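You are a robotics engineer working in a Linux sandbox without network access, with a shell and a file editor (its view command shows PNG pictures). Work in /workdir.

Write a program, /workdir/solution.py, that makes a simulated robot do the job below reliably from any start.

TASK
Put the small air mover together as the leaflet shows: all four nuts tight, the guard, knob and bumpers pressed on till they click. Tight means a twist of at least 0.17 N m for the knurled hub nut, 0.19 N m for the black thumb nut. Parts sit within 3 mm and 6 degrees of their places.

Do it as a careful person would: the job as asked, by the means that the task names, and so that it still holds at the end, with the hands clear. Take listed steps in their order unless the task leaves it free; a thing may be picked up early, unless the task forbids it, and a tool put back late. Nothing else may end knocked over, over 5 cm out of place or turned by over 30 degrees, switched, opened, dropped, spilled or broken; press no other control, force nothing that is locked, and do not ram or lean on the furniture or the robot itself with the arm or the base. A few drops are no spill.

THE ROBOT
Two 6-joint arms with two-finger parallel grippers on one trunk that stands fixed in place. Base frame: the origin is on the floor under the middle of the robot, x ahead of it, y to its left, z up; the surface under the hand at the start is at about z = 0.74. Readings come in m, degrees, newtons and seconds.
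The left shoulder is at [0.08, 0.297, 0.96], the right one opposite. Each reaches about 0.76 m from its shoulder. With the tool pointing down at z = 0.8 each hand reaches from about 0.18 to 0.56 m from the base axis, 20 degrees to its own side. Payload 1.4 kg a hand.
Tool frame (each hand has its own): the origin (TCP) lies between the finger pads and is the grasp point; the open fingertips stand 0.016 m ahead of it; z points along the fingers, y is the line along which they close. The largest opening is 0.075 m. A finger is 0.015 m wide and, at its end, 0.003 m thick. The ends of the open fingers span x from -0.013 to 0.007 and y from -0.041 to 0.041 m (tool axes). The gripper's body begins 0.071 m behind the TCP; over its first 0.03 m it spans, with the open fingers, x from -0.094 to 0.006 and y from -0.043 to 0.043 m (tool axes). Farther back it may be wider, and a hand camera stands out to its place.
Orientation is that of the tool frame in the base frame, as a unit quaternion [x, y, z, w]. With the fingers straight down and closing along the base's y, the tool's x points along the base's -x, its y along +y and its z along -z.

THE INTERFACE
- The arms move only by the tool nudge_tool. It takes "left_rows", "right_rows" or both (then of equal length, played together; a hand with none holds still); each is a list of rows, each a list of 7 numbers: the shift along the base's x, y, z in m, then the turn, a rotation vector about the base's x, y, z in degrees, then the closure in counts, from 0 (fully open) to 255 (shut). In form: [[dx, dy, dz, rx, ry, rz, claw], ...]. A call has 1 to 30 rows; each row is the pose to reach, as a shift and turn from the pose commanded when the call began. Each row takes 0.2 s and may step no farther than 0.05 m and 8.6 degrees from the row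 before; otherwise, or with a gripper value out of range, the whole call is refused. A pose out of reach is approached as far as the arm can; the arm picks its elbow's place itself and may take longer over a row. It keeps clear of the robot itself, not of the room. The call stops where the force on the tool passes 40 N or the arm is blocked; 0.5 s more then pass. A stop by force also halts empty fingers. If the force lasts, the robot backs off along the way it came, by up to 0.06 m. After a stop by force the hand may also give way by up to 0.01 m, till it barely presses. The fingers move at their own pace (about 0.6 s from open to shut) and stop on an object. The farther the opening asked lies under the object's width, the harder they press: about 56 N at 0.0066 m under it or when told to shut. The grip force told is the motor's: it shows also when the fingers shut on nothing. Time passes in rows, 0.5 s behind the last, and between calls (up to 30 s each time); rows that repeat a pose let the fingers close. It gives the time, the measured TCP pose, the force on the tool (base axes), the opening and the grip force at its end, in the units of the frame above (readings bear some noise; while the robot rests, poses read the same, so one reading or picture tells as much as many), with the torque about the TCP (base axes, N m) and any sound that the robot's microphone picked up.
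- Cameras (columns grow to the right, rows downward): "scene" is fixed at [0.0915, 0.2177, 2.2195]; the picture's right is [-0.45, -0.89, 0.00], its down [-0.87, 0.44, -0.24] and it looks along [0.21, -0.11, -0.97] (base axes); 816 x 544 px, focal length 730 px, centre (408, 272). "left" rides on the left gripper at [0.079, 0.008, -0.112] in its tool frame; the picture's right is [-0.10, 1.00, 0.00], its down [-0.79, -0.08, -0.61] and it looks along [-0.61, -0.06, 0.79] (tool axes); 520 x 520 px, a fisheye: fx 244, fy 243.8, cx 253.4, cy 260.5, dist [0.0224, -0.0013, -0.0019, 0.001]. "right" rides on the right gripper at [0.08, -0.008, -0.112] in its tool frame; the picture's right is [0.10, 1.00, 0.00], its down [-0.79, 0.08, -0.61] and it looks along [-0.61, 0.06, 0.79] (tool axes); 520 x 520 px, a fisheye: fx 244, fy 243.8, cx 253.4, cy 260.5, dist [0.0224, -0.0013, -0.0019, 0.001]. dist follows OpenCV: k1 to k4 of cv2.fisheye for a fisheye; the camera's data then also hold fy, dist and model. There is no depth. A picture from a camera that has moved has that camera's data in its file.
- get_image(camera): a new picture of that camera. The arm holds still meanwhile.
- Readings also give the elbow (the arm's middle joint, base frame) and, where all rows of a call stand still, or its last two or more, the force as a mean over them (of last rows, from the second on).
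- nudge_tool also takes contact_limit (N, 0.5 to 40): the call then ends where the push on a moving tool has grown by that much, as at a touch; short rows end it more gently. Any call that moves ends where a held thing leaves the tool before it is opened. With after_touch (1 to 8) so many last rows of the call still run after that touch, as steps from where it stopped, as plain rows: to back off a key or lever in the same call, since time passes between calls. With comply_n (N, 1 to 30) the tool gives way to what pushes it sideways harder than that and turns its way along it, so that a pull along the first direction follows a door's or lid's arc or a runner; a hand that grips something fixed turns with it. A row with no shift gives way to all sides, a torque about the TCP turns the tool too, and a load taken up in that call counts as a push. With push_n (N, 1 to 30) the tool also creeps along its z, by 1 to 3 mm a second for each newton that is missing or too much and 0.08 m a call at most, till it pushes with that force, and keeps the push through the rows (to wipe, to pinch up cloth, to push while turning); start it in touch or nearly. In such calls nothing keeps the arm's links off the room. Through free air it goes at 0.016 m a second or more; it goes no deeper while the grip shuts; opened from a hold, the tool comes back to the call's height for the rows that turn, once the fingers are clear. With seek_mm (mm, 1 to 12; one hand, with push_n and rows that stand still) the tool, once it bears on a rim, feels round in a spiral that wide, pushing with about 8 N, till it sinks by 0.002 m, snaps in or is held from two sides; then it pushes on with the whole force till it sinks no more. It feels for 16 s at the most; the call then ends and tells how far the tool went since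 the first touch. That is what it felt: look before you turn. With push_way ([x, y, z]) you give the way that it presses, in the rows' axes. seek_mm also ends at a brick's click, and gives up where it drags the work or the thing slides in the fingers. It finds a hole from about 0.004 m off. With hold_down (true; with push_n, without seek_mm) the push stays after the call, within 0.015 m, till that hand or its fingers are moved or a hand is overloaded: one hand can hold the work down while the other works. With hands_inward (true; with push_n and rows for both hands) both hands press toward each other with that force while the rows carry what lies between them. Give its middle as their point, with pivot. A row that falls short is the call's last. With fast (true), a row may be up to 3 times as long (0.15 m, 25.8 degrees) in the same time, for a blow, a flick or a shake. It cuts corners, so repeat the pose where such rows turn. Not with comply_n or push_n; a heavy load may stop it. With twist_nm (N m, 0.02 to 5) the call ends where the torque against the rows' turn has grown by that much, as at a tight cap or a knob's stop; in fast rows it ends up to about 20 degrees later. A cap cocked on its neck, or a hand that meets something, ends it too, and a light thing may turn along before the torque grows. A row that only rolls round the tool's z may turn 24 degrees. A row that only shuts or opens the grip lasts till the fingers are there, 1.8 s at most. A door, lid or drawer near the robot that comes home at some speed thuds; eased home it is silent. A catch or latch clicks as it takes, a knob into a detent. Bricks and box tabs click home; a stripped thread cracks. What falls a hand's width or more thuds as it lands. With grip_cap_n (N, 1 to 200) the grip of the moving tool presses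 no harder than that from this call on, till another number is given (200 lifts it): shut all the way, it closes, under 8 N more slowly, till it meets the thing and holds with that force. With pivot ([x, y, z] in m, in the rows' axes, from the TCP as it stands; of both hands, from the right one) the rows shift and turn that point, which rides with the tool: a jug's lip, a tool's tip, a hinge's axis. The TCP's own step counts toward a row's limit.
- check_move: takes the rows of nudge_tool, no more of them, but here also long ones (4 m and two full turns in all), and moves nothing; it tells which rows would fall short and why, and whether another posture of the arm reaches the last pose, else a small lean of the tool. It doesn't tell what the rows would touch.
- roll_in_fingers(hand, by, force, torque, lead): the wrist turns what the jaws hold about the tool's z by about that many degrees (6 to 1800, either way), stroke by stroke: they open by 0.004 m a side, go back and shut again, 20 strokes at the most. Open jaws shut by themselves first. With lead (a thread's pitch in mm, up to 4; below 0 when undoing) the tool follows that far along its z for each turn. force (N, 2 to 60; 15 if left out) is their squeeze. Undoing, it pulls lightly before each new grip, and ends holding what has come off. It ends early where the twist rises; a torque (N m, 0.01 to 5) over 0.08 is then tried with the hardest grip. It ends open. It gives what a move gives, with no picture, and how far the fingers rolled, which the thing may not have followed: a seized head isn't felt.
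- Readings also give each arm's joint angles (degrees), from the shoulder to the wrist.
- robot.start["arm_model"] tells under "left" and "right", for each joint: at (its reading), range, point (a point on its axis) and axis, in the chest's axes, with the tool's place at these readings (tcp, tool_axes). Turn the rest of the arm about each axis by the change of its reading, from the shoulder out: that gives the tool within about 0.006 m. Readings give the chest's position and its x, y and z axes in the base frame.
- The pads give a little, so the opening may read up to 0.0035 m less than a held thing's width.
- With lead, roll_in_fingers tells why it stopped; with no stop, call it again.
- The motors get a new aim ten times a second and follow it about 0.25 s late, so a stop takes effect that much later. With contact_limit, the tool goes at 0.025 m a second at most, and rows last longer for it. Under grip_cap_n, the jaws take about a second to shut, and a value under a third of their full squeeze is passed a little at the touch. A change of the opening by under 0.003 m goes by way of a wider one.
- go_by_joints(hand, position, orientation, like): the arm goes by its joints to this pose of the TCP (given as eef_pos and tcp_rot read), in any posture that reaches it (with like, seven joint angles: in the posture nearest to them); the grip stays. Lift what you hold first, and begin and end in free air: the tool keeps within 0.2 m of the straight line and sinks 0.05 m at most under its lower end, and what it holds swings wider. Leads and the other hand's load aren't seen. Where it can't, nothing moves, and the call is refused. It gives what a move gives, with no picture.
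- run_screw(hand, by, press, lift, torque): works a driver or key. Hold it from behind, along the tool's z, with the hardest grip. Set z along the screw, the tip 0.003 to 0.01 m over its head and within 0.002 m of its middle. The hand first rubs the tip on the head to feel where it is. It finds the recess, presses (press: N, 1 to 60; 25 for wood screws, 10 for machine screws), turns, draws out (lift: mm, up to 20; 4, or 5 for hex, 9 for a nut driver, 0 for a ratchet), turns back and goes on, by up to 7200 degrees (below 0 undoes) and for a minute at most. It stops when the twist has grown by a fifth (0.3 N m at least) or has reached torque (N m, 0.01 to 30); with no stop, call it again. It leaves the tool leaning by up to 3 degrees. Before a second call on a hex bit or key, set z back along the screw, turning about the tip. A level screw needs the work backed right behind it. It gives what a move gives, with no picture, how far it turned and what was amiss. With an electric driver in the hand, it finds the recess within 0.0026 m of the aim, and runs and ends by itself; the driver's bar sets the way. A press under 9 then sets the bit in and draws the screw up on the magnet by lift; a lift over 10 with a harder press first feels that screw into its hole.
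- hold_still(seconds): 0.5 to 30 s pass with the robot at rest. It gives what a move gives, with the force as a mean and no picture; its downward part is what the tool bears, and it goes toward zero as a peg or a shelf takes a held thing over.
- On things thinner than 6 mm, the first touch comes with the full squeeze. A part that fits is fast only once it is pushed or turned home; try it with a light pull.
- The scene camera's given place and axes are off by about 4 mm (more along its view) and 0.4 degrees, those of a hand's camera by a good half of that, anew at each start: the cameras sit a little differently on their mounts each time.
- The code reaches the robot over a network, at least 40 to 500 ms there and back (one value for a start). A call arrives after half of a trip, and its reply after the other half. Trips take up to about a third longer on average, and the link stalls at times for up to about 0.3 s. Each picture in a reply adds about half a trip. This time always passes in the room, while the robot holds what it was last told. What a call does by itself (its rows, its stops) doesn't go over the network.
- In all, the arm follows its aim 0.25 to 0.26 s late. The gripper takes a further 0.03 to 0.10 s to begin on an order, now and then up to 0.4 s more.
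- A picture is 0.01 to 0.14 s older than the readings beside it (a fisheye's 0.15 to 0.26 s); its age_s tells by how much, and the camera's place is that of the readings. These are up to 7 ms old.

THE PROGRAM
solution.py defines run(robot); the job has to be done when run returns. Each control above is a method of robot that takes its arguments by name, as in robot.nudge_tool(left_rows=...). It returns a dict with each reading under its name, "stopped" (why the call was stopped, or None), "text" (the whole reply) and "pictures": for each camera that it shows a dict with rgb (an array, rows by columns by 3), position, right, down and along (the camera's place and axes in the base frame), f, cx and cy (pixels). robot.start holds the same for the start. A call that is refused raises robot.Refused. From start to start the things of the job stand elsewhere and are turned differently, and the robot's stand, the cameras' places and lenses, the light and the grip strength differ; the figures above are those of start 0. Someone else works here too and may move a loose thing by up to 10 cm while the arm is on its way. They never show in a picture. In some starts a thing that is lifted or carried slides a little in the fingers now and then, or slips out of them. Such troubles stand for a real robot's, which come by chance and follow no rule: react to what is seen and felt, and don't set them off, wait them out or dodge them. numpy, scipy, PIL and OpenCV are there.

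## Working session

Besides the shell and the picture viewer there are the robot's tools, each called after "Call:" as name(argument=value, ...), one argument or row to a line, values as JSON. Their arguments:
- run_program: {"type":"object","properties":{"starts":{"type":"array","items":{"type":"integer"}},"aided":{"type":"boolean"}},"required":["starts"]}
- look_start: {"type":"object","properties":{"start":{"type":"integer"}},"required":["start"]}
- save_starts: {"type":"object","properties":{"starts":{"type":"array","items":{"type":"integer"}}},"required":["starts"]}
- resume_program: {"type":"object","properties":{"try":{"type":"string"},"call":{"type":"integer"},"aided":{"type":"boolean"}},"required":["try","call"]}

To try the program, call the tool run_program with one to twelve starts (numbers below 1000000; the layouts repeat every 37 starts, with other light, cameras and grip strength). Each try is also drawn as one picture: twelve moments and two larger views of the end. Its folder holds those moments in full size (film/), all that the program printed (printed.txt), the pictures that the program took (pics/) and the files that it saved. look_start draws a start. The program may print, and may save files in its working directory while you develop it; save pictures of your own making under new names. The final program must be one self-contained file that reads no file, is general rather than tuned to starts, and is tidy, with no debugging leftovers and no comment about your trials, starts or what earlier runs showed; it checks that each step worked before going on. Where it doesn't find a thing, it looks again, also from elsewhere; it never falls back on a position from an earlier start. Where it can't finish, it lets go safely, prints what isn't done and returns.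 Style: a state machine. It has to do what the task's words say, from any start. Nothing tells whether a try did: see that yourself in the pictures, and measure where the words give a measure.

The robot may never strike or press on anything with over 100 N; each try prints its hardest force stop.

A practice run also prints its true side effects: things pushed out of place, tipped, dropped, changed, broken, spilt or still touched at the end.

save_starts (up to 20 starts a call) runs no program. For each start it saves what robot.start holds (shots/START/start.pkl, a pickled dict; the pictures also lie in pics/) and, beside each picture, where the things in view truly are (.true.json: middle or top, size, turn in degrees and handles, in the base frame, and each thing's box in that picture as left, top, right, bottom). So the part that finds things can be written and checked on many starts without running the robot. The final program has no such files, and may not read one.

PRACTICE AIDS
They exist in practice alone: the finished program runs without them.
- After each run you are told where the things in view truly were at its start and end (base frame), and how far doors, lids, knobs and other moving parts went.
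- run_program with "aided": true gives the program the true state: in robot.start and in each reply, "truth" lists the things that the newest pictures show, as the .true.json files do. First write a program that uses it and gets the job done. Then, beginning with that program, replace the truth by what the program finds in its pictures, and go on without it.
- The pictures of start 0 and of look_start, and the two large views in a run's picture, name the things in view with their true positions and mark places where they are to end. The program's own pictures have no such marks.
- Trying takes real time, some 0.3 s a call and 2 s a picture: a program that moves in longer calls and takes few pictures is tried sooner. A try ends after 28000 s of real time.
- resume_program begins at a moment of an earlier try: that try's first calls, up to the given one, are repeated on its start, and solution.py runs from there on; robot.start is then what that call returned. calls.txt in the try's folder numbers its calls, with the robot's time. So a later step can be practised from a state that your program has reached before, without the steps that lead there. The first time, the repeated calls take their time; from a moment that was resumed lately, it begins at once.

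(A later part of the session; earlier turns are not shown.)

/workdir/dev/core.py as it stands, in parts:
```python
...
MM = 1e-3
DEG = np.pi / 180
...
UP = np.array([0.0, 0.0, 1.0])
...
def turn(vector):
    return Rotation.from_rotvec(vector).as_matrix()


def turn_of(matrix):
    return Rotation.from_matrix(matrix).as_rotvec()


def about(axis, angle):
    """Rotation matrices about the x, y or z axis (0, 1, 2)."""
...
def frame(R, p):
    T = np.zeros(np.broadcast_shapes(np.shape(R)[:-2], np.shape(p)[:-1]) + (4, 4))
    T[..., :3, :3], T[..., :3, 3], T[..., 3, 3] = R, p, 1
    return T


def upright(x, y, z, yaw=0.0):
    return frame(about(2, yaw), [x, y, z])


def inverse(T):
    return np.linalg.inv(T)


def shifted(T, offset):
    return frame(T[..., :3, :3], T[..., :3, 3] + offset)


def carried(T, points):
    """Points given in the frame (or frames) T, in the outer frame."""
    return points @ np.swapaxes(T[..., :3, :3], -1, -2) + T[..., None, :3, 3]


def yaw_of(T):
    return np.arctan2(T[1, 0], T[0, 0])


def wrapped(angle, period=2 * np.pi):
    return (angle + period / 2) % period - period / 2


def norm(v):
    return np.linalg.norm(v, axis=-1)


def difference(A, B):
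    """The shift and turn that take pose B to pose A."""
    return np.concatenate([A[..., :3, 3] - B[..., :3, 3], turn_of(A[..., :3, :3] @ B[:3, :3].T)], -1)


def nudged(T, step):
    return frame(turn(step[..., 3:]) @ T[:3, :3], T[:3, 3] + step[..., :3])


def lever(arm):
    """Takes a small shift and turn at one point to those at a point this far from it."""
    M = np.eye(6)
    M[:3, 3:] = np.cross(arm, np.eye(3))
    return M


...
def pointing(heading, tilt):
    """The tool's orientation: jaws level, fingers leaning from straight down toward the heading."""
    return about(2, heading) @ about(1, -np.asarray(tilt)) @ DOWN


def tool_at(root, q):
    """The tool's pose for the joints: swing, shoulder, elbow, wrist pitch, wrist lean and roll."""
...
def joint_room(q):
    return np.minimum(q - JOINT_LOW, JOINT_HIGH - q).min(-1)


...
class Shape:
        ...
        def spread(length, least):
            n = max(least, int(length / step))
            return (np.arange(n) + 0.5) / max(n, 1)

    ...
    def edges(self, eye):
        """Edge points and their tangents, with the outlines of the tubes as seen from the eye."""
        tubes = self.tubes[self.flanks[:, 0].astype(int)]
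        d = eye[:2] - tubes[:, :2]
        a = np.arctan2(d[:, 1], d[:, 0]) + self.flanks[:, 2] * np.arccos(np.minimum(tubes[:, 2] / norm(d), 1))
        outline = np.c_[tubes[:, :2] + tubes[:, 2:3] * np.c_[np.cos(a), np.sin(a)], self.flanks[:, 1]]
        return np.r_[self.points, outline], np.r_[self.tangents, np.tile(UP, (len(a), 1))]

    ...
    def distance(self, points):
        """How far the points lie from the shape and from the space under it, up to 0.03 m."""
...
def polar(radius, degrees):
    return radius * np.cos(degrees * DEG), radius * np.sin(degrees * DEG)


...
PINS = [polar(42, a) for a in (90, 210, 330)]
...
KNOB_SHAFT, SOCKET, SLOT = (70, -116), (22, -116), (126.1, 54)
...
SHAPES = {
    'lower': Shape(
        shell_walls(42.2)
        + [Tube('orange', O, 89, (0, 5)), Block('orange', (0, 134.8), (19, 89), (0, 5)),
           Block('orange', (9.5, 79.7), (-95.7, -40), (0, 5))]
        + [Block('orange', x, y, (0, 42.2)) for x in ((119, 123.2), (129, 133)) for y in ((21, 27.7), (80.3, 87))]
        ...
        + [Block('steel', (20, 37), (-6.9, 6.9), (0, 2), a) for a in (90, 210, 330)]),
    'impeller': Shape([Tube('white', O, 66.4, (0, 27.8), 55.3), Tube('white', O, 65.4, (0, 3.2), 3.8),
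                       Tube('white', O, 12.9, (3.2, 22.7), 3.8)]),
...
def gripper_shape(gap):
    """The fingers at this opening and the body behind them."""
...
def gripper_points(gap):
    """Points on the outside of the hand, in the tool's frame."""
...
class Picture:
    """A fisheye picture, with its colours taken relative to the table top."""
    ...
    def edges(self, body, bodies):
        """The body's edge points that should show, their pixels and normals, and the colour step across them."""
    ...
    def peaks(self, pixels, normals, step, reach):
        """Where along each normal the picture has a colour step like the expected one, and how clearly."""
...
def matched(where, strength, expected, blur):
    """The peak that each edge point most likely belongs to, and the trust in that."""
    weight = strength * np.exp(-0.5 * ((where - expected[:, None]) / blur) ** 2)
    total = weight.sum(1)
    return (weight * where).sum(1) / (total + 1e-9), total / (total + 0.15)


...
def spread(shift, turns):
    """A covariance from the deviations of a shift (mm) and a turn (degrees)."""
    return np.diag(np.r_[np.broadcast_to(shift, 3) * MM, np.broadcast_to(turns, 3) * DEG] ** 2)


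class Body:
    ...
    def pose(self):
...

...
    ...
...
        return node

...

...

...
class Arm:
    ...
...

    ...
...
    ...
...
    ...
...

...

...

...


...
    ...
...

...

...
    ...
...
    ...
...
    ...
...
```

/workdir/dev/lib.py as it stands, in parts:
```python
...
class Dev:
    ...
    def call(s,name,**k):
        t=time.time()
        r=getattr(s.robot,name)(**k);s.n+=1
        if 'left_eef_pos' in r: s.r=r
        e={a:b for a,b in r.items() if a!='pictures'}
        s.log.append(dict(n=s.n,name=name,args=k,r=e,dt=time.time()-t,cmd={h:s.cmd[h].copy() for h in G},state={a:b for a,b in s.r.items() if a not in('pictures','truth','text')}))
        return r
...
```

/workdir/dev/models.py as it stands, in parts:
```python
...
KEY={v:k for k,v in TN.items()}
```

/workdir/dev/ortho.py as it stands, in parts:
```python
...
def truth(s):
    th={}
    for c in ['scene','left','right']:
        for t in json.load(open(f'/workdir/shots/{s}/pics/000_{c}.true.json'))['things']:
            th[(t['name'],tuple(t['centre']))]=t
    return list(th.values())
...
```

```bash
        return self.local if self.parent is None else self.parent.pose @ self.local

    @property
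    def place(self):
        return self.pose[:3, 3]

    def sensitivity(self):
        return np.eye(6) if self.parent is None else both(self.parent.pose[:3, :3])

    def correct(self, step):
        self.local = nudged(self.local, step)


class Belief:
    """A Kalman filter over the error states of the arms and all bodies, updated by fitting edges."""

    WIDE = ((16, (8, 6, 4, 3)), (8, (3, 2, 1.5)), (4, (1.5, 1, 0.8)), (3, (0.8, 0.8)))
    NARROW = ((7, (3, 2, 1.5)), (3, (1.2, 0.8, 0.8)))
    MODEL_ERROR = spread(0.25, 0.2)

    def __init__(self):
        self.nodes, self.P = [], np.zeros((0, 0))

    def add(self, node, covariance):
        n, k = len(self.P), len(covariance)
        node.slot = slice(n, n + k)
        self.P = np.pad(self.P, (0, k))
        self.P[node.slot, node.slot] = covariance
        self.nodes.append(node)
        return node

    def reset(self, body, parent, pose, covariance):
        body.parent, body.local = parent, pose if parent is None else inverse(parent.pose) @ pose
        self.P[body.slot] = self.P[:, body.slot] = 0
        self.P[body.slot, body.slot] = covariance

    def loosen(self, body, covariance):
        self.P[body.slot, body.slot] += covariance

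    def motion(self, node, point):
        """How the node shifts at that point, and turns, with each error state."""
        H = np.zeros((6, len(self.P)))
        while node is not None:
            H[:, node.slot] += lever(point - node.pose[:3, 3]) @ node.sensitivity()
            node = node.parent
        return H

    def correct(self, step):
        for node in self.nodes:
            node.correct(step[node.slot])

    def fit(self, picture, camera, subjects, bodies, schedule):
        """Moves all estimates so that the subjects' edges meet the picture's; all bodies may hide them.

        Returns the correction made and the covariance that goes with it.
        """
        done, P = np.zeros(len(self.P)), self.P
        for body in subjects:
            body.match, body.shown = 0.0, 0
        for reach, blurs in schedule:
            picture.pose = camera.pose
            terms = []
            for body in subjects:
                points, pixels, normals, step = picture.edges(body, bodies)
                body.shown = len(points)
                if len(points) >= 6:
                    terms.append((body, picture.slopes(points, pixels, normals, body.place),
                                  *picture.peaks(pixels, normals, step, reach)))
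            if not terms:
                break
            H = np.vstack([self.motion(b, b.place) - self.motion(camera, b.place) for b, *_ in terms])
            S = H @ self.P @ H.T + np.kron(np.eye(len(terms)), self.MODEL_ERROR)
            here = H @ done
            move, information, pull = np.zeros(len(H)), np.zeros_like(S), np.zeros(len(H))
            for blur in np.repeat(blurs, 3):
                for k, (body, J, where, strength) in enumerate(terms):
                    own = slice(6 * k, 6 * k + 6)
                    found, trust = matched(where, strength, J @ move[own], blur)
                    weighted = J.T * trust / (2 * blur * blur)
                    information[own, own], pull[own], body.match = weighted @ J, weighted @ found, trust.mean()
                gain = inverse(np.eye(len(S)) + information @ S)
                force = gain @ (pull + information @ here)
                move = S @ force - here
            total = self.P @ H.T @ force
            self.correct(total - done)
            done, P = total, self.P - self.P @ H.T @ gain @ information @ H @ self.P
        picture.pose = camera.pose
        return done, (P + P.T) / 2


E
cat > d_arm.py <<'E'
# ---------------------------------------------------------------- the arms

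class Trouble(Exception):
    """A step did not work out; the message says how."""


class Arm:
    """One arm: its readings, the correction from them to the true pose, and its moves.

    Error states: six joint offsets, three sags, a shift of the whole arm, and a drift that changes as it moves.
    """

    DRIFT = spread(0.9, 0.22)
    OPENING = 0.075

    def __init__(self, robot, belief, name):
        self.robot, self.belief, self.name = robot, belief, name
        self.side = 1 if name == 'left' else -1
        self.root = np.array([0.06, 0.3 * self.side, 0.96])
        self.parent, self.slot, self.held, self.reply = None, None, None, robot.start
        self.errors = np.zeros(18)
        self.read = self.aim = self.told_pose()
        self.pose, self.claw, self.aim_known, self.grey = self.read, 0, True, np.full(3, 150.0)
        mixing = np.eye(18)
        mixing[9:12, :6] = -self.jacobian()[:3]
        sizes = np.r_[np.array([0.6, 0.9, 0.9, 3, 2, 1.5, 0.7, 0.7, 0.7]) * DEG, [6 * MM] * 3]
        belief.add(self, mixing @ np.diag(np.r_[sizes ** 2, np.diag(self.DRIFT)]) @ mixing.T)
        self.mount = inverse(self.read) @ Picture(robot.start['pictures'][name]).told
        self.camera = belief.add(Body('camera', None, self, self.mount), spread(2.2, 0.3))
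        self.fingers = belief.add(Body('fingers', None, self, np.eye(4)), spread(0.1, 0.05))

    def told(self, key):
        return np.array(self.reply[f'{self.name}_{key}'])

    def told_pose(self):
        return frame(Rotation.from_quat(self.told('tcp_rot')).as_matrix(), self.told('eef_pos'))

    @property
    def gap(self):
        return float(self.told('finger_gap'))

    @staticmethod
    def sag(q):
        """How the three sags enter the joints."""
        M = np.zeros(q.shape + (3,))
        total = np.cumsum(q[..., 1:4], -1)
        M[..., 1, 0], M[..., 2, 1], M[..., 3, 2] = np.moveaxis(np.sin(total), -1, 0)
        return M

    def offsets(self, q):
        return self.errors[:6] + self.sag(q) @ self.errors[6:9]

    def true_at(self, q):
        T = tool_at(self.root, q + self.offsets(q))
        return frame(turn(self.errors[15:]) @ T[..., :3, :3], T[..., :3, 3] + self.errors[9:12] + self.errors[12:15])

    def joints(self, pose):
        """The joint readings at which the tool truly has this pose."""
        T = frame(turn(-self.errors[15:]) @ pose[..., :3, :3], pose[..., :3, 3] - self.errors[9:12] - self.errors[12:15])
        q = joints_for(self.root, T)
        return q - self.offsets(q - self.offsets(q))

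    def reading_for(self, pose):
        return tool_at(self.root, self.joints(pose))

    def jacobian(self):
        q = joints_for(self.root, self.read)
        q = q + self.offsets(q)
        return difference(tool_at(self.root, q + 1e-5 * np.eye(6)), tool_at(self.root, q)).T / 1e-5

    def sensitivity(self):
        J = self.jacobian()
        return np.hstack([J, J @ self.sag(joints_for(self.root, self.read)), np.eye(6, 3), np.eye(6)])

    def correct(self, step):
        self.errors = self.errors + step
        self.pose = self.true_at(joints_for(self.root, self.read))

    def update(self, read):
        """Takes a new reading; the farther the arm went, the less is known of its drift."""
        step = difference(read, self.read)
        kept = np.exp(-(norm(step[:3]) + 0.15 * norm(step[3:])) / 0.12)
        drift = slice(self.slot.start + 12, self.slot.stop)
        self.belief.P[drift] *= kept
        self.belief.P[:, drift] *= kept
        self.belief.P[drift, drift] += (1 - kept ** 2) * self.DRIFT
        self.read = read
        self.correct(np.r_[np.zeros(12), (kept - 1) * self.errors[12:]])

    def call(self, control, **arguments):
        self.reply = getattr(self.robot, control)(**arguments)
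        self.update(self.told_pose())
        return self.reply

    def picture(self):
        picture = Picture(self.robot.get_image(camera=self.name)['pictures'][self.name])
        self.update(picture.told @ inverse(self.mount))
        self.fingers.shape = gripper_shape(self.gap)
        picture.pose = self.camera.pose
        return picture

    def play(self, aims, rest=0, **options):
        """Runs through these commanded poses, one a row. Returns why it was stopped, if it was."""
        aims = list(aims) + [aims[-1]] * rest
        for first in range(0, len(aims), 30):
            part = np.array(aims[first:first + 30])
            rows = np.c_[difference(part, self.aim) / np.repeat([1, DEG], 3), np.full(len(part), self.claw)]
            reply = self.call('nudge_tool', **{f'{self.name}_rows': rows.tolist()}, **options)
            free = not (reply['stopped'] or 'push_n' in options)
            self.aim = part[-1] if free and self.aim_known else self.read
            self.aim_known = free
            if reply['stopped']:
                return reply['stopped']
        return None

    def paced(self, aims, speed):
        """Rows along these commanded poses, at most so many metres a row, eased at both ends."""
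        aims = [self.aim] + list(aims)
        steps = np.array([difference(b, a) for a, b in zip(aims, aims[1:])])
        rows = np.maximum(norm(steps[:, :3]) / speed, norm(steps[:, 3:]) / min(7 * DEG, 4 * speed)) + 1e-6
        ends = np.r_[0, np.cumsum(rows)]
        count = int(np.ceil(ends[-1]))
        pace = np.ones(1) if ends[-1] < 0.5 else np.r_[0.5, np.ones(count - 1), 0.5]
        marks = np.interp(np.cumsum(pace) / pace.sum() * ends[-1], ends, np.arange(len(aims)))
        index = np.minimum(marks.astype(int), len(steps) - 1)
        return [nudged(aims[k], steps[k] * (mark - k)) for k, mark in zip(index, marks)]

    def move(self, *poses, speed=0.03, rest=0, **options):
        """Goes through these true poses in straight lines."""
        return self.play(self.paced([self.reading_for(p) for p in poses], speed), rest, **options)

    def shift(self, offset, speed=0.02, rest=0, **options):
        return self.play(self.paced([shifted(self.aim, offset)], speed), rest, **options)

    def open_to(self, gap):
        self.claw = int(np.clip(round(255 * (1 - gap / self.OPENING)), 0, 255))

    def grip(self, gap, **options):
        self.open_to(gap)
        self.play([self.aim], **options)

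    def outline(self, gap=None):
        """Points on the hand and on what it holds, in the tool's frame."""
        points = gripper_points(max(self.gap, self.OPENING * (1 - self.claw / 255)) if gap is None else gap)
        if self.held is None:
            return points
        own = self.held.shape.points
        return np.r_[points, carried(self.held.local, own[::1 + len(own) // 300])]


E
cat > /workdir/dev/build.py <<'E'
import glob
src=''.join(open(f).read() for f in sorted(glob.glob('/workdir/src/[a-z]_*.py')))
open('/workdir/dev/core.py','w').write(src.rstrip()+'\n')
E
cat > e_world.py <<'E'
# ---------------------------------------------------------------- the table and what stands on it

ON_TABLE = (0.15, 0.1)


def flat(shift, yaw):
    """The covariance of something that stands on a level seat."""
    return spread([shift, shift, 0.15], [0.1, 0.1, yaw])


class World:
    """The arms and the things found so far: looking at them, and moving among them."""

    def __init__(self, robot):
        self.belief = Belief()
        self.arms = [Arm(robot, self.belief, name) for name in ('left', 'right')]
        self.things = []

    def add(self, kind, pose, covariance):
        self.things.append(self.belief.add(Body(kind, SHAPES[kind], None, pose), covariance))
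        return self.things[-1]

    def calibrate(self, arm, picture):
        """Finds how the camera sits on the hand from the outline of the fingers."""
        arm.grey = picture.balance([arm.fingers] + self.things, arm.grey)
        _, self.belief.P = self.belief.fit(picture, arm.camera, [arm.fingers], [arm.fingers], Belief.WIDE)

    def look(self, arm, picture=None, schedule=Belief.NARROW):
        """Takes a picture and fits all things in it; each thing's match tells how well it was seen."""
        picture = picture or arm.picture()
        bodies = [arm.fingers] + self.things
        arm.grey = picture.balance(bodies, arm.grey)
        for body in bodies:
            body.match, body.shown = 0.0, 0
        subjects = [b for b in bodies if norm(b.place - arm.camera.place) < 0.35 + 3 * b.shape.radius]
        done, P = self.belief.fit(picture, arm.camera, subjects, bodies, schedule)
        self.belief.P = P
        return picture

    def clearance(self, poses, points, ignore=()):
        """For each tool pose, how far these points of the hand stay from all things (0.03 m at most)."""
        placed = carried(poses, points).reshape(-1, 3)
        room = np.full(len(placed), 0.03)
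        for thing in self.things:
            if thing not in ignore and not isinstance(thing.parent, Arm):
                T = thing.pose
                middle = carried(T, thing.shape.middle[None])[0]
                near = np.flatnonzero((np.abs(placed - middle) < thing.shape.radius + 0.03).all(1))
                if len(near):
                    room[near] = np.minimum(room[near], thing.shape.distance((placed[near] - T[:3, 3]) @ T[:3, :3]))
        return np.minimum(room, placed[:, 2] - TABLE + 4 * MM).reshape(len(poses), -1).min(1)

    def route(self, arm, goal):
        """Joint readings along a free way to the goal: straight up, over on an arc, and straight down."""
        points, best = arm.outline(), None
        heights = (0, 0.025, 0.05, 0.09, 0.13)
        ends = []
        for pose in (arm.pose, goal):
            q = arm.joints(shifted(pose, np.outer(heights, UP)))
            ends.append(q[:1 + int(np.cumprod(joint_room(q[1:]) > -2 * DEG).sum())])
        s = np.linspace(0, 1, 25)[:, None]
        arc = np.sin(np.pi / 2 * np.minimum(1, 3 * np.minimum(s, 1 - s))) * [0, -DEG, 0, 0, 0, 0]
        at_ends = self.clearance(np.array([arm.pose, goal]), points)
        options = itertools.product(range(len(ends[0])), range(len(ends[1])), (0, 6, 13, 22, 35))
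        for i, j, lift in sorted(options, key=lambda o: heights[o[0]] + heights[o[1]] + o[2] / 100):
            q = ends[0][i] * (1 - s) + ends[1][j] * s + lift * arc
            poses = arm.true_at(q)
            wanted = np.minimum.reduce([np.full(len(q), 0.02),
                                        at_ends[0] - MM + 0.5 * norm(poses[:, :3, 3] - arm.pose[:3, 3]),
                                        at_ends[1] - MM + 0.5 * norm(poses[:, :3, 3] - goal[:3, 3])])
            lack = (wanted - self.clearance(poses, points)).max()
            if best is None or lack < best[0]:
                best = lack, np.r_[ends[0][1:i + 1], q[1:], ends[1][:j][::-1]]
            if lack <= 0:
                break
        if best[0] > 0.012:
            raise Trouble('there is no free way for the hand')
        return best[1]

    def travel(self, arm, goal, rest=2):
        return arm.play(arm.paced(tool_at(arm.root, self.route(arm, goal)), 0.04), rest)


E
cd /workdir/dev; python build.py; cat > t9.py <<'E'
import core as C, lib, numpy as np, pickle, time, cv2
np.set_printoptions(precision=3,suppress=True,linewidth=170)
rng=np.random.default_rng(0)
for h,s in(('left',1),('right',-1)):
    q=np.array([20,30,80,60,100,25.]);T=lib.fk(h,q);root=np.array([.06,.3*s,.96])
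    j=C.joints_for(root,T);print(np.degrees(j),np.abs(C.tool_at(root,j)-T).max())
print(C.lever(np.array([1.,0,0]))@[0,0,0,0,0,1])
class R: pass
from ortho import truth,tile
from models import place,KEY
ims=[]
for s in range(20):
    r=R();r.start=pickle.load(open(f'../shots/{s}/start.pkl','rb'))
    w=C.World(r);t0=time.time()
    for t in truth(s):
        k=KEY[t['name']];T=place(t,k);k={'cap':'capacitor','hubnut':'hub nut'}.get(k,k)
        if k=='grille': w.add('stand',T,C.flat(1,1));T=C.shifted(T,[0,0,.005])
        w.add(k,T,C.flat(1,1))
    for a in w.arms:
        p=C.Picture(r.start['pictures'][a.name]);a.fingers.shape=C.gripper_shape(a.gap);p.pose=a.camera.pose
        w.calibrate(a,p);m=a.fingers.match;d=C.difference(a.camera.local,a.mount)
        w.look(a,p,C.Belief.WIDE)
        print(s,a.name,'fing',round(m,2),a.fingers.shown,d[:3]*1e3,np.degrees(d[3:]),'grey',a.grey.round(),'q',np.degrees(a.errors[:6]).round(1),' '.join(f'{b.kind[:3]}{b.match:.1f}' for b in w.things if b.shown>=6))
print(time.time()-t0)
E
python t9.py
```

```text
[-20.  30.  80.  60.  10.  25.] 3.885780586188048e-16
[ 20.  30.  80.  60. -10. -25.] 3.885780586188048e-16
[0. 1. 0. 0. 0. 1.]
0 left fing 0.78 37 [ 1.365 -0.868 -1.891] [-0.028  0.059  0.074] grey [177. 172. 158.] q [-0.1 -0.1 -0.1 -1.1  0.1 -0.5] low0.8 mou0.9 upp0.8 nut0.9 bum0.9
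0 right fing 0.78 34 [-3.084  1.17   2.718] [-0.056 -0.041 -0.008] grey [185. 172. 152.] q [-0.1  0.1  0.1  1.  -3.  -0.8] low0.8 mot0.8 imp0.8 upp0.7 nut0.9
1 left fing 0.83 36 [-2.118 -0.184 -2.292] [-0.009 -0.024  0.095] grey [162. 157. 140.] q [-0.1 -0.3 -0.3 -3.7  0.9 -0.5] low0.8 mou0.8 upp0.8 nut0.8
1 right fing 0.69 34 [-0.797  0.368  1.189] [-0.141  0.141  0.025] grey [167. 159. 147.] q [ 0.1  0.1  0.1  1.4 -0.8  0.5] low0.7 mot0.8 imp0.8 cap0.8 gri0.8 gua0.7
2 left fing 0.76 38 [ 1.561  3.642 -0.645] [-0.066  0.148 -0.129] grey [131. 124. 110.] q [-0.2  0.1  0.2  1.7  2.  -1.4] low0.8 mou0.9 upp0.8 kno0.9 nut0.9 nut0.9
2 right fing 0.79 37 [-0.207 -0.583  0.198] [-0.105 -0.011  0.047] grey [135. 132. 121.] q [ 0.  -0.  -0.  -0.5  0.9  0.2] low0.8 mot0.8 gua0.8
3 left fing 0.82 38 [-0.611  0.646  0.428] [0.04  0.017 0.005] grey [134. 127. 119.] q [-0.   0.   0.   0.3 -0.5 -0.3] low0.8 upp0.8
3 right fing 0.81 37 [-1.915 -1.248 -1.321] [-0.075  0.089  0.089] grey [113. 111. 107.] q [-0.3  0.1  0.1  0.8  1.1 -1.8] low0.8 mot0.6 imp0.8 upp0.8
4 left fing 0.83 38 [ 0.909  0.538 -2.002] [0.043 0.038 0.014] grey [172. 160. 145.] q [ 0.3 -0.1 -0.1 -1.1 -2.   1.8] low0.8 mou0.8 mou0.8 upp0.8
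4 right fing 0.71 35 [ 2.301  0.667 -0.879] [-0.044  0.005 -0.066] grey [173. 171. 162.] q [0.  0.3 0.3 3.1 1.  0.3] low0.8 mot0.5 imp0.8 cap0.8 gri0.8 gua0.8
5 left fing 0.79 38 [ 2.621 -0.991 -1.846] [-0.009  0.094  0.073] grey [193. 176. 164.] q [ 0.  -0.1 -0.1 -0.9  0.7  0.3] low0.8 mou0.8 upp0.8
5 right fing 0.79 38 [-2.338 -2.227 -0.196] [-0.059 -0.048  0.094] grey [215. 201. 187.] q [-0.1 -0.2 -0.2 -2.5  0.4 -0.7] low0.7 mot0.5 imp0.7 cap0.8 gri0.8 gua0.8
6 left fing 0.78 35 [-2.374 -1.893 -0.901] [ 0.1   -0.09   0.115] grey [143. 131. 123.] q [-0.1  0.   0.   0.4  0.9 -0.9] low0.8 upp0.8
6 right fing 0.77 37 [-1.398 -0.91  -0.923] [-0.002  0.053  0.035] grey [185. 169. 148.] q [ 0.2 -0.1 -0.1 -0.8 -0.5  1.2] low0.8 mot0.9 cap0.8 gua0.8
7 left fing 0.79 38 [-1.31   3.138 -1.025] [-0.003 -0.054 -0.09 ] grey [162. 154. 142.] q [-0.2  0.1  0.1  1.1  0.4 -1.3] low0.8 mou0.8 mou0.8 upp0.8 kno0.9 nut0.8 bum0.9
7 right fing 0.83 36 [ 0.626 -2.099  1.798] [0.035 0.239 0.121] grey [147. 142. 134.] q [ 0.2 -0.1 -0.1 -0.9 -0.   1.5] low0.8 mot0.9 imp0.8 cap0.8 gri0.8 gua0.8
8 left fing 0.72 38 [ 2.815  0.648 -1.273] [ 0.05   0.095 -0.008] grey [143. 136. 125.] q [-0.   0.2  0.2  2.2  2.  -0.1] low0.8 mou0.9 upp0.8 bum0.9
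8 right fing 0.73 37 [-0.496  3.371  0.928] [-0.096  0.08  -0.149] grey [151. 143. 131.] q [-0.2 -0.2 -0.2 -2.1  1.8 -1.6] low0.8 mot0.8 gua0.8
9 left fing 0.75 38 [ 3.293  1.601 -1.868] [-0.023  0.2   -0.069] grey [122. 109.  93.] q [ 0.  -0.2 -0.2 -2.6  2.2  0.1] low0.8 mou0.8 upp0.7
9 right fing 0.77 36 [ 0.041  1.313 -0.883] [-0.051  0.048 -0.069] grey [131. 109.  88.] q [-0.2 -0.1 -0.1 -1.4 -1.5 -1.1] low0.7 mot0.5 gua0.7
10 left fing 0.79 36 [-1.128  0.137 -0.805] [ 0.221 -0.036 -0.047] grey [201. 197. 190.] q [ 0.2 -0.  -0.  -0.3  0.3  1.1] upp0.9
10 right fing 0.75 35 [ 1.703 -0.411 -0.884] [-0.068  0.025  0.003] grey [177. 173. 166.] q [ 0.4 -0.1 -0.1 -0.6 -0.8  2.5] low0.7 mot0.8 gua0.8
11 left fing 0.81 38 [ 0.189 -2.119  0.77 ] [ 0.119 -0.054  0.126] grey [158. 147. 129.] q [0.1 0.1 0.1 0.8 0.5 0.7] low0.8 mou0.9 upp0.8 kno0.9 nut0.9
11 right fing 0.83 37 [ 2.317 -0.272  0.117] [-0.044  0.051 -0.046] grey [164. 150. 128.] q [ 0.6 -0.2 -0.1 -1.6 -1.4  3.8] low0.8 mot0.8 imp0.7 cap0.8 gri0.8 gua0.8
12 left fing 0.83 38 [ 2.006  2.065 -0.84 ] [-0.053  0.001  0.001] grey [156. 148. 140.] q [ 0.1 -0.2 -0.3 -2.8 -0.4  0.4] low0.8 upp0.8
12 right fing 0.84 38 [-1.555  0.987 -1.052] [-0.204 -0.031 -0.025] grey [136. 130. 121.] q [ 0.5 -0.2 -0.2 -1.9  0.3  3. ] low0.8 mot0.9
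13 left fing 0.8 38 [-0.253  0.894  0.836] [ 0.039 -0.007 -0.025] grey [197. 184. 161.] q [0.2 0.2 0.2 2.6 0.8 1.4] low0.7 upp0.8 kno0.8 bum0.9
13 right fing 0.78 38 [-0.281 -1.235  0.685] [0.036 0.    0.014] grey [206. 196. 171.] q [ 0.6 -0.4 -0.3 -3.8  0.3  4.2] low0.7 mot0.6 gua0.7
14 left fing 0.77 38 [ 1.303  1.094 -2.978] [-0.028  0.143 -0.024] grey [214. 205. 189.] q [-0.  -0.1 -0.1 -0.9 -2.3 -0.1] low0.7 mou0.8 upp0.8 bum0.9
14 right fing 0.81 33 [ 0.629 -0.233  0.737] [-0.069 -0.004  0.011] grey [212. 205. 192.] q [-0.7  0.1  0.1  0.9  1.3 -4.1] low0.8 mot0.8 upp0.8 nut0.8
15 left fing 0.65 34 [-1.018 -0.888  0.802] [-0.007  0.016  0.089] grey [166. 157. 138.] q [0.4 0.2 0.2 1.8 0.2 2.4] low0.8 mou0.9 upp0.8 kno0.9 nut0.9 nut0.9 nut0.8
15 right fing 0.8 36 [-0.509  1.145  1.393] [-0.152  0.153 -0.014] grey [164. 154. 134.] q [ 0.3 -0.2 -0.2 -2.2 -0.1  1.7] low0.8 mot0.6 imp0.8 cap0.8 gua0.8
16 left fing 0.75 38 [-2.163 -1.625 -0.861] [0.063 0.012 0.11 ] grey [82. 79. 68.] q [ 0.2 -0.1 -0.1 -0.9  1.5  1. ] low0.8 upp0.8
16 right fing 0.8 37 [-0.33  -1.329  0.532] [0.113 0.179 0.057] grey [195. 189. 168.] q [0.2 0.1 0.1 1.2 3.2 0.8] low0.3 mot0.2 imp0.3 upp0.1 hub0.3 nut0.3
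17 left fing 0.77 34 [ 0.59  -0.922 -2.002] [0.125 0.069 0.053] grey [129. 129. 125.] q [ 0.3 -0.2 -0.2 -2.3  1.3  2.1] low0.8 upp0.8 nut0.8
17 right fing 0.77 38 [ 0.213 -1.402 -2.109] [-0.039  0.103  0.093] grey [119. 114. 109.] q [-0.4  0.   0.   0.2 -0.8 -2.4] low0.7 mot0.7 upp0.7 hub0.9
18 left fing 0.68 38 [-0.389  2.531  0.406] [ 0.078  0.093 -0.153] grey [144. 145. 135.] q [-0.7  0.1  0.1  0.6 -1.  -4.2] low0.4 upp0.8 bum0.9
18 right fing 0.81 38 [-0.403 -0.485 -1.443] [-0.004  0.093  0.001] grey [144. 134. 120.] q [-0.2 -0.  -0.  -0.5  1.5 -1.4] low0.8 mot0.6 gua0.8
19 left fing 0.82 37 [ 1.807 -0.74   0.678] [0.092 0.093 0.066] grey [206. 178. 162.] q [ 0.2 -0.1 -0.1 -1.4 -0.9  1.2] low0.8 upp0.8 kno0.9 nut0.9 bum0.9
19 right fing 0.74 35 [ 1.796  0.402 -0.68 ] [ 0.027  0.103 -0.059] grey [171. 160. 151.] q [ 0.4 -0.1 -0.1 -0.7 -0.5  2.8] low0.8 mot0.8 gua0.8
1.2441956996917725
```

```bash
cd /workdir/src; cat > f_hand.py <<'E'
# ---------------------------------------------------------------- gripping and setting in

@dataclass
class Grip:
    """A way to hold a part, in its frame (mm, degrees): where, how low the fingertips go, how wide it is there,
    how much wider the jaws open, and the line they close along (None: any)."""
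    spot: tuple
    tip: float
    width: float
    slack: float = 14
    across: float = None


GRIPS = {
    'mount': [Grip(O, 3, 20)], 'nut': [Grip(O, 3, 26)], 'hub nut': [Grip(O, 3, 24)], 'bumper': [Grip(O, 4, 20)],
    'knob': [Grip(O, 4, 28)], 'capacitor': [Grip(O, 23, 26)], 'motor': [Grip(O, 36, 7.5)],
    'impeller': [Grip(O, 7, 25.5)], 'guard': [Grip(O, 12, 24)], 'grille': [Grip(O, 56, 4.5, 16, 0)],
    'upper': [Grip(polar(52.4, a), 49.5, 5.3, 14, a) for a in range(0, 360, 10)],
}
# The turn after which a part fits its seat again; round parts are not listed.
PERIOD = {'motor': 120 * DEG, 'grille': 180 * DEG, 'upper': 360 * DEG}
PAD = np.array([0, 0, 9 * MM])
TILTS = np.array([0, 10, 20, 30, 38, 45, 52]) * DEG


def grip_pose(part_pose, grip, heading, tilt):
    """The tool's pose for a grip on an upright part."""
    R = pointing(heading, tilt)
    spot = carried(part_pose, np.array([[*grip.spot, grip.tip]]) * MM)[0]
    rise = 7 * MM * (np.cos(tilt) + np.abs(np.sin(tilt)))
    return frame(R, spot + np.multiply.outer(rise, UP) - R @ PAD)


@dataclass
class Plan:
    cost: float
    arm: Arm
    grip: Grip
    tilt: float
    heading: float
    set_heading: float


def grip_costs(world, arm, part, part_pose, grip, headings, tilt, hover, ignore=()):
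    """How awkward it is to have the hand at this grip, for each heading."""
    poses = grip_pose(part_pose, grip, headings, tilt)
    q = arm.joints(poses)
    room = np.minimum(joint_room(q), joint_room(arm.joints(shifted(poses, hover * UP))))
    cost = np.where(room > 0, (q[:, 5] / (110 * DEG)) ** 2 + 2 * np.exp(-room / (5 * DEG)), np.inf)
    usable = np.flatnonzero(room > 0)
    if len(usable):
        points = gripper_points((grip.width + grip.slack) * MM)
        own = part.shape.distance(carried(inverse(part_pose) @ poses[usable], points).reshape(-1, 3))
        gaps = np.minimum(world.clearance(poses[usable], points, (part, *ignore)),
                          own.reshape(len(usable), -1).min(1) + MM)
        cost[usable] += np.where(gaps > 1.5 * MM, 12 * np.exp(-gaps / (3 * MM)), np.inf)
    return cost


def plan_transfer(world, part, seat, hover, tilts=TILTS):
    """The easiest way for one hand to take the part from where it is to this seat, if there is any."""
    best = None
    for arm, tilt, grip in itertools.product(world.arms, tilts, GRIPS[part.kind]):
        base = (tilt / (30 * DEG)) ** 2
        if best and base > best.cost:
            continue
        headings = np.arange(-180, 180, 10) * DEG
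        if grip.across is not None:
            headings = yaw_of(part.pose) + (grip.across + np.array([90, -90])) * DEG
        take = grip_costs(world, arm, part, part.pose, grip, headings, tilt, 0.025)
        headings, take = headings[np.isfinite(take)], take[np.isfinite(take)]
        if not len(take):
            continue
        if part.kind in PERIOD:
            turns = yaw_of(seat) - yaw_of(part.pose) + np.arange(0, 6.28, PERIOD[part.kind])
            ends, source = np.add.outer(headings, turns).ravel(), np.repeat(np.arange(len(take)), len(turns))
        else:
            ends, source = np.arange(-180, 180, 10) * DEG, np.full(36, take.argmin())
        total = base + take[source] + grip_costs(world, arm, part, seat, grip, ends, tilt, hover)
        k = total.argmin()
        if np.isfinite(total[k]) and (best is None or total[k] < best.cost):
            best = Plan(total[k], arm, grip, tilt, headings[source[k]], ends[k])
    return best


def hold_spread(arm, grip, part, slide, tilt, tight):
    """The covariance of a held part, in the tool's frame: it is free along the pads, and tight across them."""
    M = lever(part.local[:3, 3] - PAD)
    axis = part.local[:3, 2]
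    P = spread([slide, tight, slide], [2 * tight, tilt, 2 * tight])
    if grip.across is None:
        P[3:, 3:] += np.outer(axis, axis) * (tilt * DEG) ** 2
    return M @ P @ M.T


def attach(world, arm, part, grip):
    """Notes that the shut jaws have centred and squared the part."""
    local = inverse(arm.pose) @ part.pose
    spot = np.array([[*grip.spot, grip.tip + 7]]) * MM
    before = carried(local, spot)[0]
    axis = local[:3, 2] * [1, 0, 1]
    R = turn(np.cross(local[:3, 2], axis / norm(axis))) @ local[:3, :3]
    if grip.across is not None:
        line = R @ [*polar(1, grip.across), 0]
        R = turn(np.cross(line, [0, np.sign(line[1]), 0])) @ R
    part.local = frame(R, before * [1, 0, 1] - R @ spot[0])
    world.belief.reset(part, arm, arm.pose @ part.local, hold_spread(arm, grip, part, 0.6, 1.0, 0.3))
    arm.held = part


def tool_for(arm, seat):
    """The tool's pose that puts the held part on this seat, turned as little as can be."""
    part = arm.held
    off = yaw_of(part.pose) - yaw_of(seat)
    if part.kind in PERIOD:
        off -= wrapped(off, PERIOD[part.kind])
    return seat @ upright(0, 0, 0, off) @ inverse(part.local)


E
cd /workdir/dev; python build.py; cat > harness.py <<'E'
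import sys,os,time,pickle,json,traceback
import numpy as np,cv2
import core as C
from models import KEY
np.set_printoptions(precision=2,suppress=True,linewidth=200)
OFFS={'lower':(23.3,-24.3),'upper':(22.2,-9.3),'motor':(0,10.3)}
REN={'cap':'capacitor','hubnut':'hub nut'}
def truth_pose(t):
    k=KEY[t['name']];k=REN.get(k,k);R=C.about(2,np.radians(t['yaw']))
    p=np.array(t['centre'])-R@np.r_[OFFS.get(k,(0,0)),0]*1e-3;p[2]=t['foot_top_z'][0]
    return k,C.frame(R,p)
class Proxy:
    def __init__(s,robot,n=0):
        s.robot=robot;s.start=robot.start;s.Refused=robot.Refused;s.n=n;s.log=[];s.truth=robot.start.get('truth');s.t0=time.time();s.last=robot.start
        s.f=open('log.pkl','wb');pickle.dump(dict(n=n,name='start',r=robot.start),s.f)
    def __getattr__(s,name):
        if name.startswith('__'): raise AttributeError(name)
        def f(**k):
            r=getattr(s.robot,name)(**k);s.n+=1
            pickle.dump(dict(n=s.n,name=name,args=k,r=r),s.f);s.f.flush()
            if r.get('truth'): s.truth=r['truth']
            if 'clock' in r and 'left_eef_pos' in r:
                s.last=r
                h=k.get('hand') or ('left' if 'left_rows' in k else 'right')
                rows=k.get(h+'_rows');o={a:(np.round(b,3).tolist() if isinstance(b,(list,float)) else b) for a,b in k.items() if not a.endswith('rows')}
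                d=f"{len(rows)}r {np.array(rows[-1][:3])*1e3} {np.linalg.norm(rows[-1][3:6]):.0f}d c{rows[-1][6]}" if rows else name
                extra=[l for l in r['text'].split('\n') if l and not l.startswith(('left','right','clock','chest','truth','{','[','  ')) and 'truth' not in l]
                print(f"  #{s.n} t{r['clock']:.0f} {h[0]} {d} {o or ''} -> {np.array(r[h+'_eef_pos'])*1e3} F{np.array(r[h+'_wrist_force'])} Mz{r[h+'_wrist_torque'][2]} g{r[h+'_finger_gap']*1e3:.1f}/{r[h+'_grip_force']:.0f} {'STOP '+str(r['stopped']) if r['stopped'] else ''} {' | '.join(extra)[:400]}",flush=True)
            return r
        return f
def overlay(p,bodies,k=2):
    im=cv2.resize(np.clip(p.rgb,0,255).astype(np.uint8)[:,:,::-1],None,fx=k,fy=k,interpolation=cv2.INTER_CUBIC)
    for b in bodies:
        pts,px,nr,st=p.edges(b,bodies)
        if not len(pts): continue
        y,w=C.matched(*p.peaks(px,nr,st,3),np.zeros(len(px)),.8)
        for q,ww in zip(px,w): cv2.circle(im,tuple(np.round(((q+.5)*k-.5)*8).astype(int)),7,(0,255,0) if ww>.5 else (255,0,255),-1,cv2.LINE_AA,3)
    return im
def hook(px,overlays=True):
    os.makedirs('ov',exist_ok=True);look=C.World.look
    def f(self,arm,*a,**k):
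        p=look(self,arm,*a,**k)
        print(f"  #{px.n} look {arm.name[0]}",' '.join(f"{b.kind[:3]}{'*' if b is arm.held else ''}{b.match:.2f}/{b.shown}" for b in [arm.fingers]+self.things if b.shown>=6 and (b.match<.6 or b.kind in('lower','fingers') or b.parent is not None or C.norm(b.place-arm.pose[:3,3])<.1)),flush=True)
        if overlays: cv2.imwrite(f'ov/{px.n:03d}.jpg',overlay(p,[arm.fingers]+self.things))
        return p
    C.World.look=f
def seed(w,things,sd=2):
    for t in things:
        if t['name'] not in KEY: continue
        k,T=truth_pose(t)
        if any(b.kind==k and C.norm(b.place-T[:3,3])<.015 for b in w.things): continue
        if k=='grille': w.add('stand',C.shifted(T,[0,0,-.005]),C.flat(sd,2))
        w.add(k,T,C.flat(sd,2))
class _P(pickle.Pickler):
    def persistent_id(s,o):
        if isinstance(o,Proxy): return 'robot'
        if isinstance(o,C.Shape):
            for k,v in C.SHAPES.items():
                if v is o: return k
class _U(pickle.Unpickler):
    def persistent_load(s,i): return s.px if i=='robot' else C.SHAPES[i]
def snap(px,obj,label=''):
    os.makedirs('snap',exist_ok=True)
    with open(f'snap/{px.n:04d}.pkl','wb') as f: _P(f).dump(obj)
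    print(f'== snap {px.n} {label}',flush=True)
def load(px,path):
    u=_U(open(path,'rb'));u.px=px;return u.load()
def show_truth(px,kinds=None):
    th=[(t,*truth_pose(t)) for t in px.truth or [] if t['name'] in KEY]
    low=[T for t,k,T in th if k=='lower']
    if not low: return
    L=low[0];out=[f"lower {L[:3,3]*1e3} yaw {np.degrees(C.yaw_of(L)):.0f}"]
    for t,k,T in th:
        X=C.inverse(L)@T
        if k!='lower' and C.norm(X[:2,3])<.15 and (kinds is None or k in kinds): out.append(f"{k} {X[:3,3]*1e3} yaw{np.degrees(C.yaw_of(X)):.0f} tilt{t['tilt']}")
    print('  TRUTH',' ; '.join(out),flush=True)
def wrap(main,n=0,overlays=True):
    def run(robot):
        keep=sys.stdout;sys.stdout=open('out.txt','w');px=Proxy(robot,n);hook(px,overlays)
        try: main(px)
        except Exception: traceback.print_exc(file=sys.stdout)
        print(f'END calls {px.n} real {time.time()-px.t0:.0f} cpu {time.process_time():.0f}');sys.stdout.flush();sys.stdout=keep
        print(''.join(open('out.txt').readlines()[-3:])[-600:])
    return run
E
cat > exp.py <<'E'
from harness import *
from core import *
def park(w,a):
    g=frame(pointing(a.side*25*DEG,10*DEG),[.27,.47*a.side,.96])
    if norm(a.pose[:3,3]-g[:3,3])>.03: w.travel(a,g)
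def begin(px):
    w=World(px);seed(w,px.start['truth'])
    for a in w.arms:
        p=Picture(px.start['pictures'][a.name]);a.fingers.shape=gripper_shape(a.gap);p.pose=a.camera.pose
        w.calibrate(a,p);w.look(a,p,Belief.WIDE);seed(w,px.start['truth'])
    for a in w.arms:
        for x,y,z,hd,t in((.36,.2,.93,-50,15),(.4,.25,.92,40,20)):
            w.travel(a,frame(pointing(hd*a.side*DEG,t*DEG),[x,y*a.side,z]));w.look(a,None,Belief.WIDE);seed(w,px.truth)
        park(w,a)
        print(a.name,np.degrees(a.errors[:9]),a.errors[9:12]*1e3)
    return w
def get(w,kind): return [b for b in w.things if b.kind==kind and b.parent is None][0]
def lower(w): return get(w,'lower')
def settle(a,goal,tol=.4*MM,n=3,z=False):
    for _ in range(n):
        e=difference(goal,a.pose)
        if not z: e[2]=0
        print('   off',e[:3]*1e3,np.degrees(e[3:]))
        if norm(e[:3])<tol and norm(e[3:])<.6*DEG: return
        a.play([nudged(a.aim,e)],1)
def pick(w,part,plan,squeeze=8):
    a=plan.arm;g=plan.grip
    park(w,w.arms[1-w.arms.index(a)])
    print('PICK',part.kind,a.name,'tilt',plan.tilt/DEG,'hd',plan.heading/DEG,plan.set_heading/DEG,'cost',round(plan.cost,2))
    rel=plan.heading-yaw_of(part.pose)
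    G=lambda:grip_pose(part.pose,g,plan.heading if g.across is None else yaw_of(part.pose)+rel,plan.tilt)
    a.open_to((g.width+g.slack)*MM)
    w.travel(a,shifted(G(),(part.shape.high[2]-g.tip*MM+.012)*UP));w.look(a)
    a.move(G(),speed=.012,rest=1);settle(a,G(),.8*MM,2,True)
    w.look(a)
    a.grip(max(0,g.width-squeeze)*MM);attach(w,a,part,g)
    print('   held',(part.local[:3,3])*1e3)
def hover(w,plan,seat,h):
    a=plan.arm;part=a.held
    goal=shifted(grip_pose(seat(),plan.grip,plan.set_heading,plan.tilt),(h+.012)*UP)
    a.shift(.02*UP,.01)
    w.travel(a,goal);w.belief.loosen(part,hold_spread(a,plan.grip,part,.5,1,.1));w.look(a)
    print('   held',part.local[:3,3]*1e3,'tilt',np.degrees(turn_of(part.pose[:3,:3]@about(2,-yaw_of(part.pose)))))
    a.move(shifted(tool_for(a,seat()),h*UP),speed=.008,rest=1);w.look(a)
    settle(a,shifted(tool_for(a,seat()),h*UP))
def where(a,part,seat):
    d=difference(part.pose,seat());print('   part-seat',d[:3]*1e3,'tilt',np.degrees(part.pose[:2,2]))
def release(w,a,plan,seat,up=.04):
    part=a.held;L=lower(w)
    a.grip((plan.grip.width+plan.grip.slack*.7)*MM)
    P=part.pose;P=frame(about(2,yaw_of(P)),P[:3,3])
    w.belief.reset(part,L,P,spread([1,1,2],[1,1,2]));a.held=None
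    w.belief.loosen(L,flat(1,.5))
    a.shift(up*UP,.012,rest=2);w.look(a);where(a,part,seat);show_truth(a.robot,[part.kind])
def seat_of(w,xy,z,yaw=0): return lambda:lower(w).pose@upright(xy[0]*MM,xy[1]*MM,z*MM,yaw*DEG)
def seek(a,n=8,mm=4,rows=2):
    return a.play([a.aim]*rows,push_n=n,seek_mm=mm,push_way=[0,0,-1])
E
cat > /workdir/solution.py <<'E'
import sys;sys.path.insert(0,'/workdir/dev')
from exp import *
def main(px):
    w=begin(px);snap(px,w,'begin')
    for k in range(3):
        part=get(w,'mount');seat=seat_of(w,PINS[k],5)
        plan=plan_transfer(w,part,seat(),.04);a=plan.arm
        pick(w,part,plan);hover(w,plan,seat,.030)
        if k==0:
            for z in(.024,.018,.008,0,-.003):
                a.shift((z-(part.place-seat()[:3,3])[2])*UP,.005,rest=2);where(a,part,seat)
        else:
            if k==2: a.shift(np.array([.002,.001,0]),rest=1);where(a,part,seat)
            seek(a);where(a,part,seat)
        w.look(a);where(a,part,seat)
        release(w,a,plan,seat);snap(px,w,'mount')
    for kind,xy,z,h in(('motor',O,19,.017),('impeller',O,46,.041)):
        part=get(w,kind);seat=seat_of(w,xy,z)
        plan=plan_transfer(w,part,seat(),h+.012);a=plan.arm
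        pick(w,part,plan);hover(w,plan,seat,h);where(a,part,seat)
        seek(a);where(a,part,seat)
        w.look(a);where(a,part,seat)
        release(w,a,plan,seat,.05);snap(px,w,kind)
run=wrap(main)
E
cd /workdir; cat > dev/t10.py <<'E'
from exp import *
from ortho import truth
class R: pass
r=R();r.start=pickle.load(open('/workdir/shots/1/start.pkl','rb'))
w=World(r);seed(w,truth(1))
for kind,xy,z in(('mount',PINS[0],5),('motor',O,19),('impeller',O,46),('upper',O,42),('grille',SLOT,5)):
    t=time.time();part=get(w,kind);p=plan_transfer(w,part,seat_of(w,xy,z)(),.04);print(kind,p and (p.cost,p.arm.name,p.tilt/DEG,p.heading/DEG,p.set_heading/DEG,p.grip),time.time()-t)
    a=p.arm;t=time.time();q=w.route(a,shifted(grip_pose(part.pose,p.grip,p.heading,p.tilt),.03*UP));print(len(q),len(a.paced(tool_at(a.root,q),.04)),time.time()-t)
E
python dev/t10.py
```

```text
mount (np.float64(6.087509772286292), 'right', np.float64(10.0), np.float64(59.99999999999999), np.float64(20.0), Grip(spot=(0, 0), tip=3, width=20, slack=14, across=None)) 2.934211015701294
25 18 0.029057979583740234
motor (np.float64(2.008993233595533), 'right', np.float64(0.0), np.float64(-20.0), np.float64(30.999999999999993), Grip(spot=(0, 0), tip=36, width=7.5, slack=14, across=None)) 0.31096506118774414
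24 6 0.012029409408569336
impeller (np.float64(5.936416941458777), 'right', np.float64(10.0), np.float64(0.0), np.float64(40.0), Grip(spot=(0, 0), tip=7, width=25.5, slack=14, across=None)) 0.257779598236084
25 10 0.018031835556030273
upper (np.float64(8.370288752236423), 'left', np.float64(10.0), np.float64(-20.000000000000004), np.float64(-19.0), Grip(spot=(np.float64(-49.2398933291816), np.float64(17.92185551026505)), tip=49.5, width=5.3, slack=14, across=160)) 1.574575424194336
24 9 0.019225120544433594
grille (np.float64(1.7411523400603048), 'right', np.float64(10.0), np.float64(0.0), np.float64(1.0000000000000013), Grip(spot=(0, 0), tip=56, width=4.5, slack=16, across=0)) 0.026105880737304688
24 9 0.012556076049804688
```

Call:
run_program(
  starts=[1],
  aided=true,
)

```text
start 1: the program ran to its end; ended at 252 s after 116 calls; force stops 0; side effects: none; picture: runs/008_start1/film.png
truly, at the start (base frame, m): lower fan shell middle [0.385, -0.078, 0.792], turned -89.0 degrees; rubber motor mount middle [0.308, 0.101, 0.747], turned -76.0 degrees; rubber motor mount middle [0.271, 0.29, 0.747], turned -141.0 degrees; rubber motor mount middle [0.353, 0.097, 0.747], turned -170.0 degrees; fan motor middle [0.307, -0.321, 0.771], turned -140.0 degrees; white impeller middle [0.521, -0.322, 0.754], turned -103.0 degrees; green capacitor middle [0.352, -0.43, 0.763], turned 79.0 degrees; snout grille middle [0.535, -0.435, 0.784], turned -90.0 degrees; upper fan shell middle [0.476, 0.237, 0.771], turned -90.0 degrees; knurled hub nut middle [0.403, -0.288, 0.747], turned -176.0 degrees; inlet guard middle [0.392, -0.547, 0.753], turned -70.0 degrees; yellow speed knob middle [0.541, 0.059, 0.749], turned -60.0 degrees; black thumb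 nut middle [0.3, 0.181, 0.748], turned -179.0 degrees; black thumb nut middle [0.593, 0.074, 0.748], turned 66.0 degrees; black thumb nut middle [0.437, 0.084, 0.748], turned -37.0 degrees; rubber bumper middle [0.243, 0.154, 0.749], turned -41.0 degrees
truly, at the end (base frame, m): lower fan shell middle [0.385, -0.078, 0.792], turned -89.0 degrees; rubber motor mount middle [0.388, -0.019, 0.754], turned 166.0 degrees; rubber motor mount middle [0.388, -0.092, 0.754], turned 179.0 degrees; fan motor middle [0.419, -0.056, 0.792], turned -89.0 degrees; white impeller middle [0.408, -0.055, 0.803], turned -53.0 degrees; green capacitor middle [0.352, -0.43, 0.763], turned 79.0 degrees; snout grille middle [0.535, -0.435, 0.784], turned -90.0 degrees; upper fan shell middle [0.544, 0.198, 0.771], turned -89.0 degrees; knurled hub nut middle [0.403, -0.288, 0.747], turned -176.0 degrees; inlet guard middle [0.392, -0.547, 0.753], turned -70.0 degrees; yellow speed knob middle [0.541, 0.059, 0.749], turned -60.0 degrees; black thumb nut middle [0.3, 0.181, 0.748], turned -179.0 degrees; black thumb nut middle [0.593, 0.074, 0.748], turned 66.0 degrees; black thumb nut middle [0.437, 0.084, 0.748], turned -37.0 degrees; rubber bumper middle [0.243, 0.154, 0.749], turned -41.0 degrees; rubber bumper middle [0.313, 0.335, 0.749], turned -119.0 degrees
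  TRUTH lower [408.89 -54.28 740.  ] yaw -89 ; impeller [ 0.7 -0.9 49. ] yaw36 tilt0
== snap 116 impeller
END calls 116 real 485 cpu 34
```

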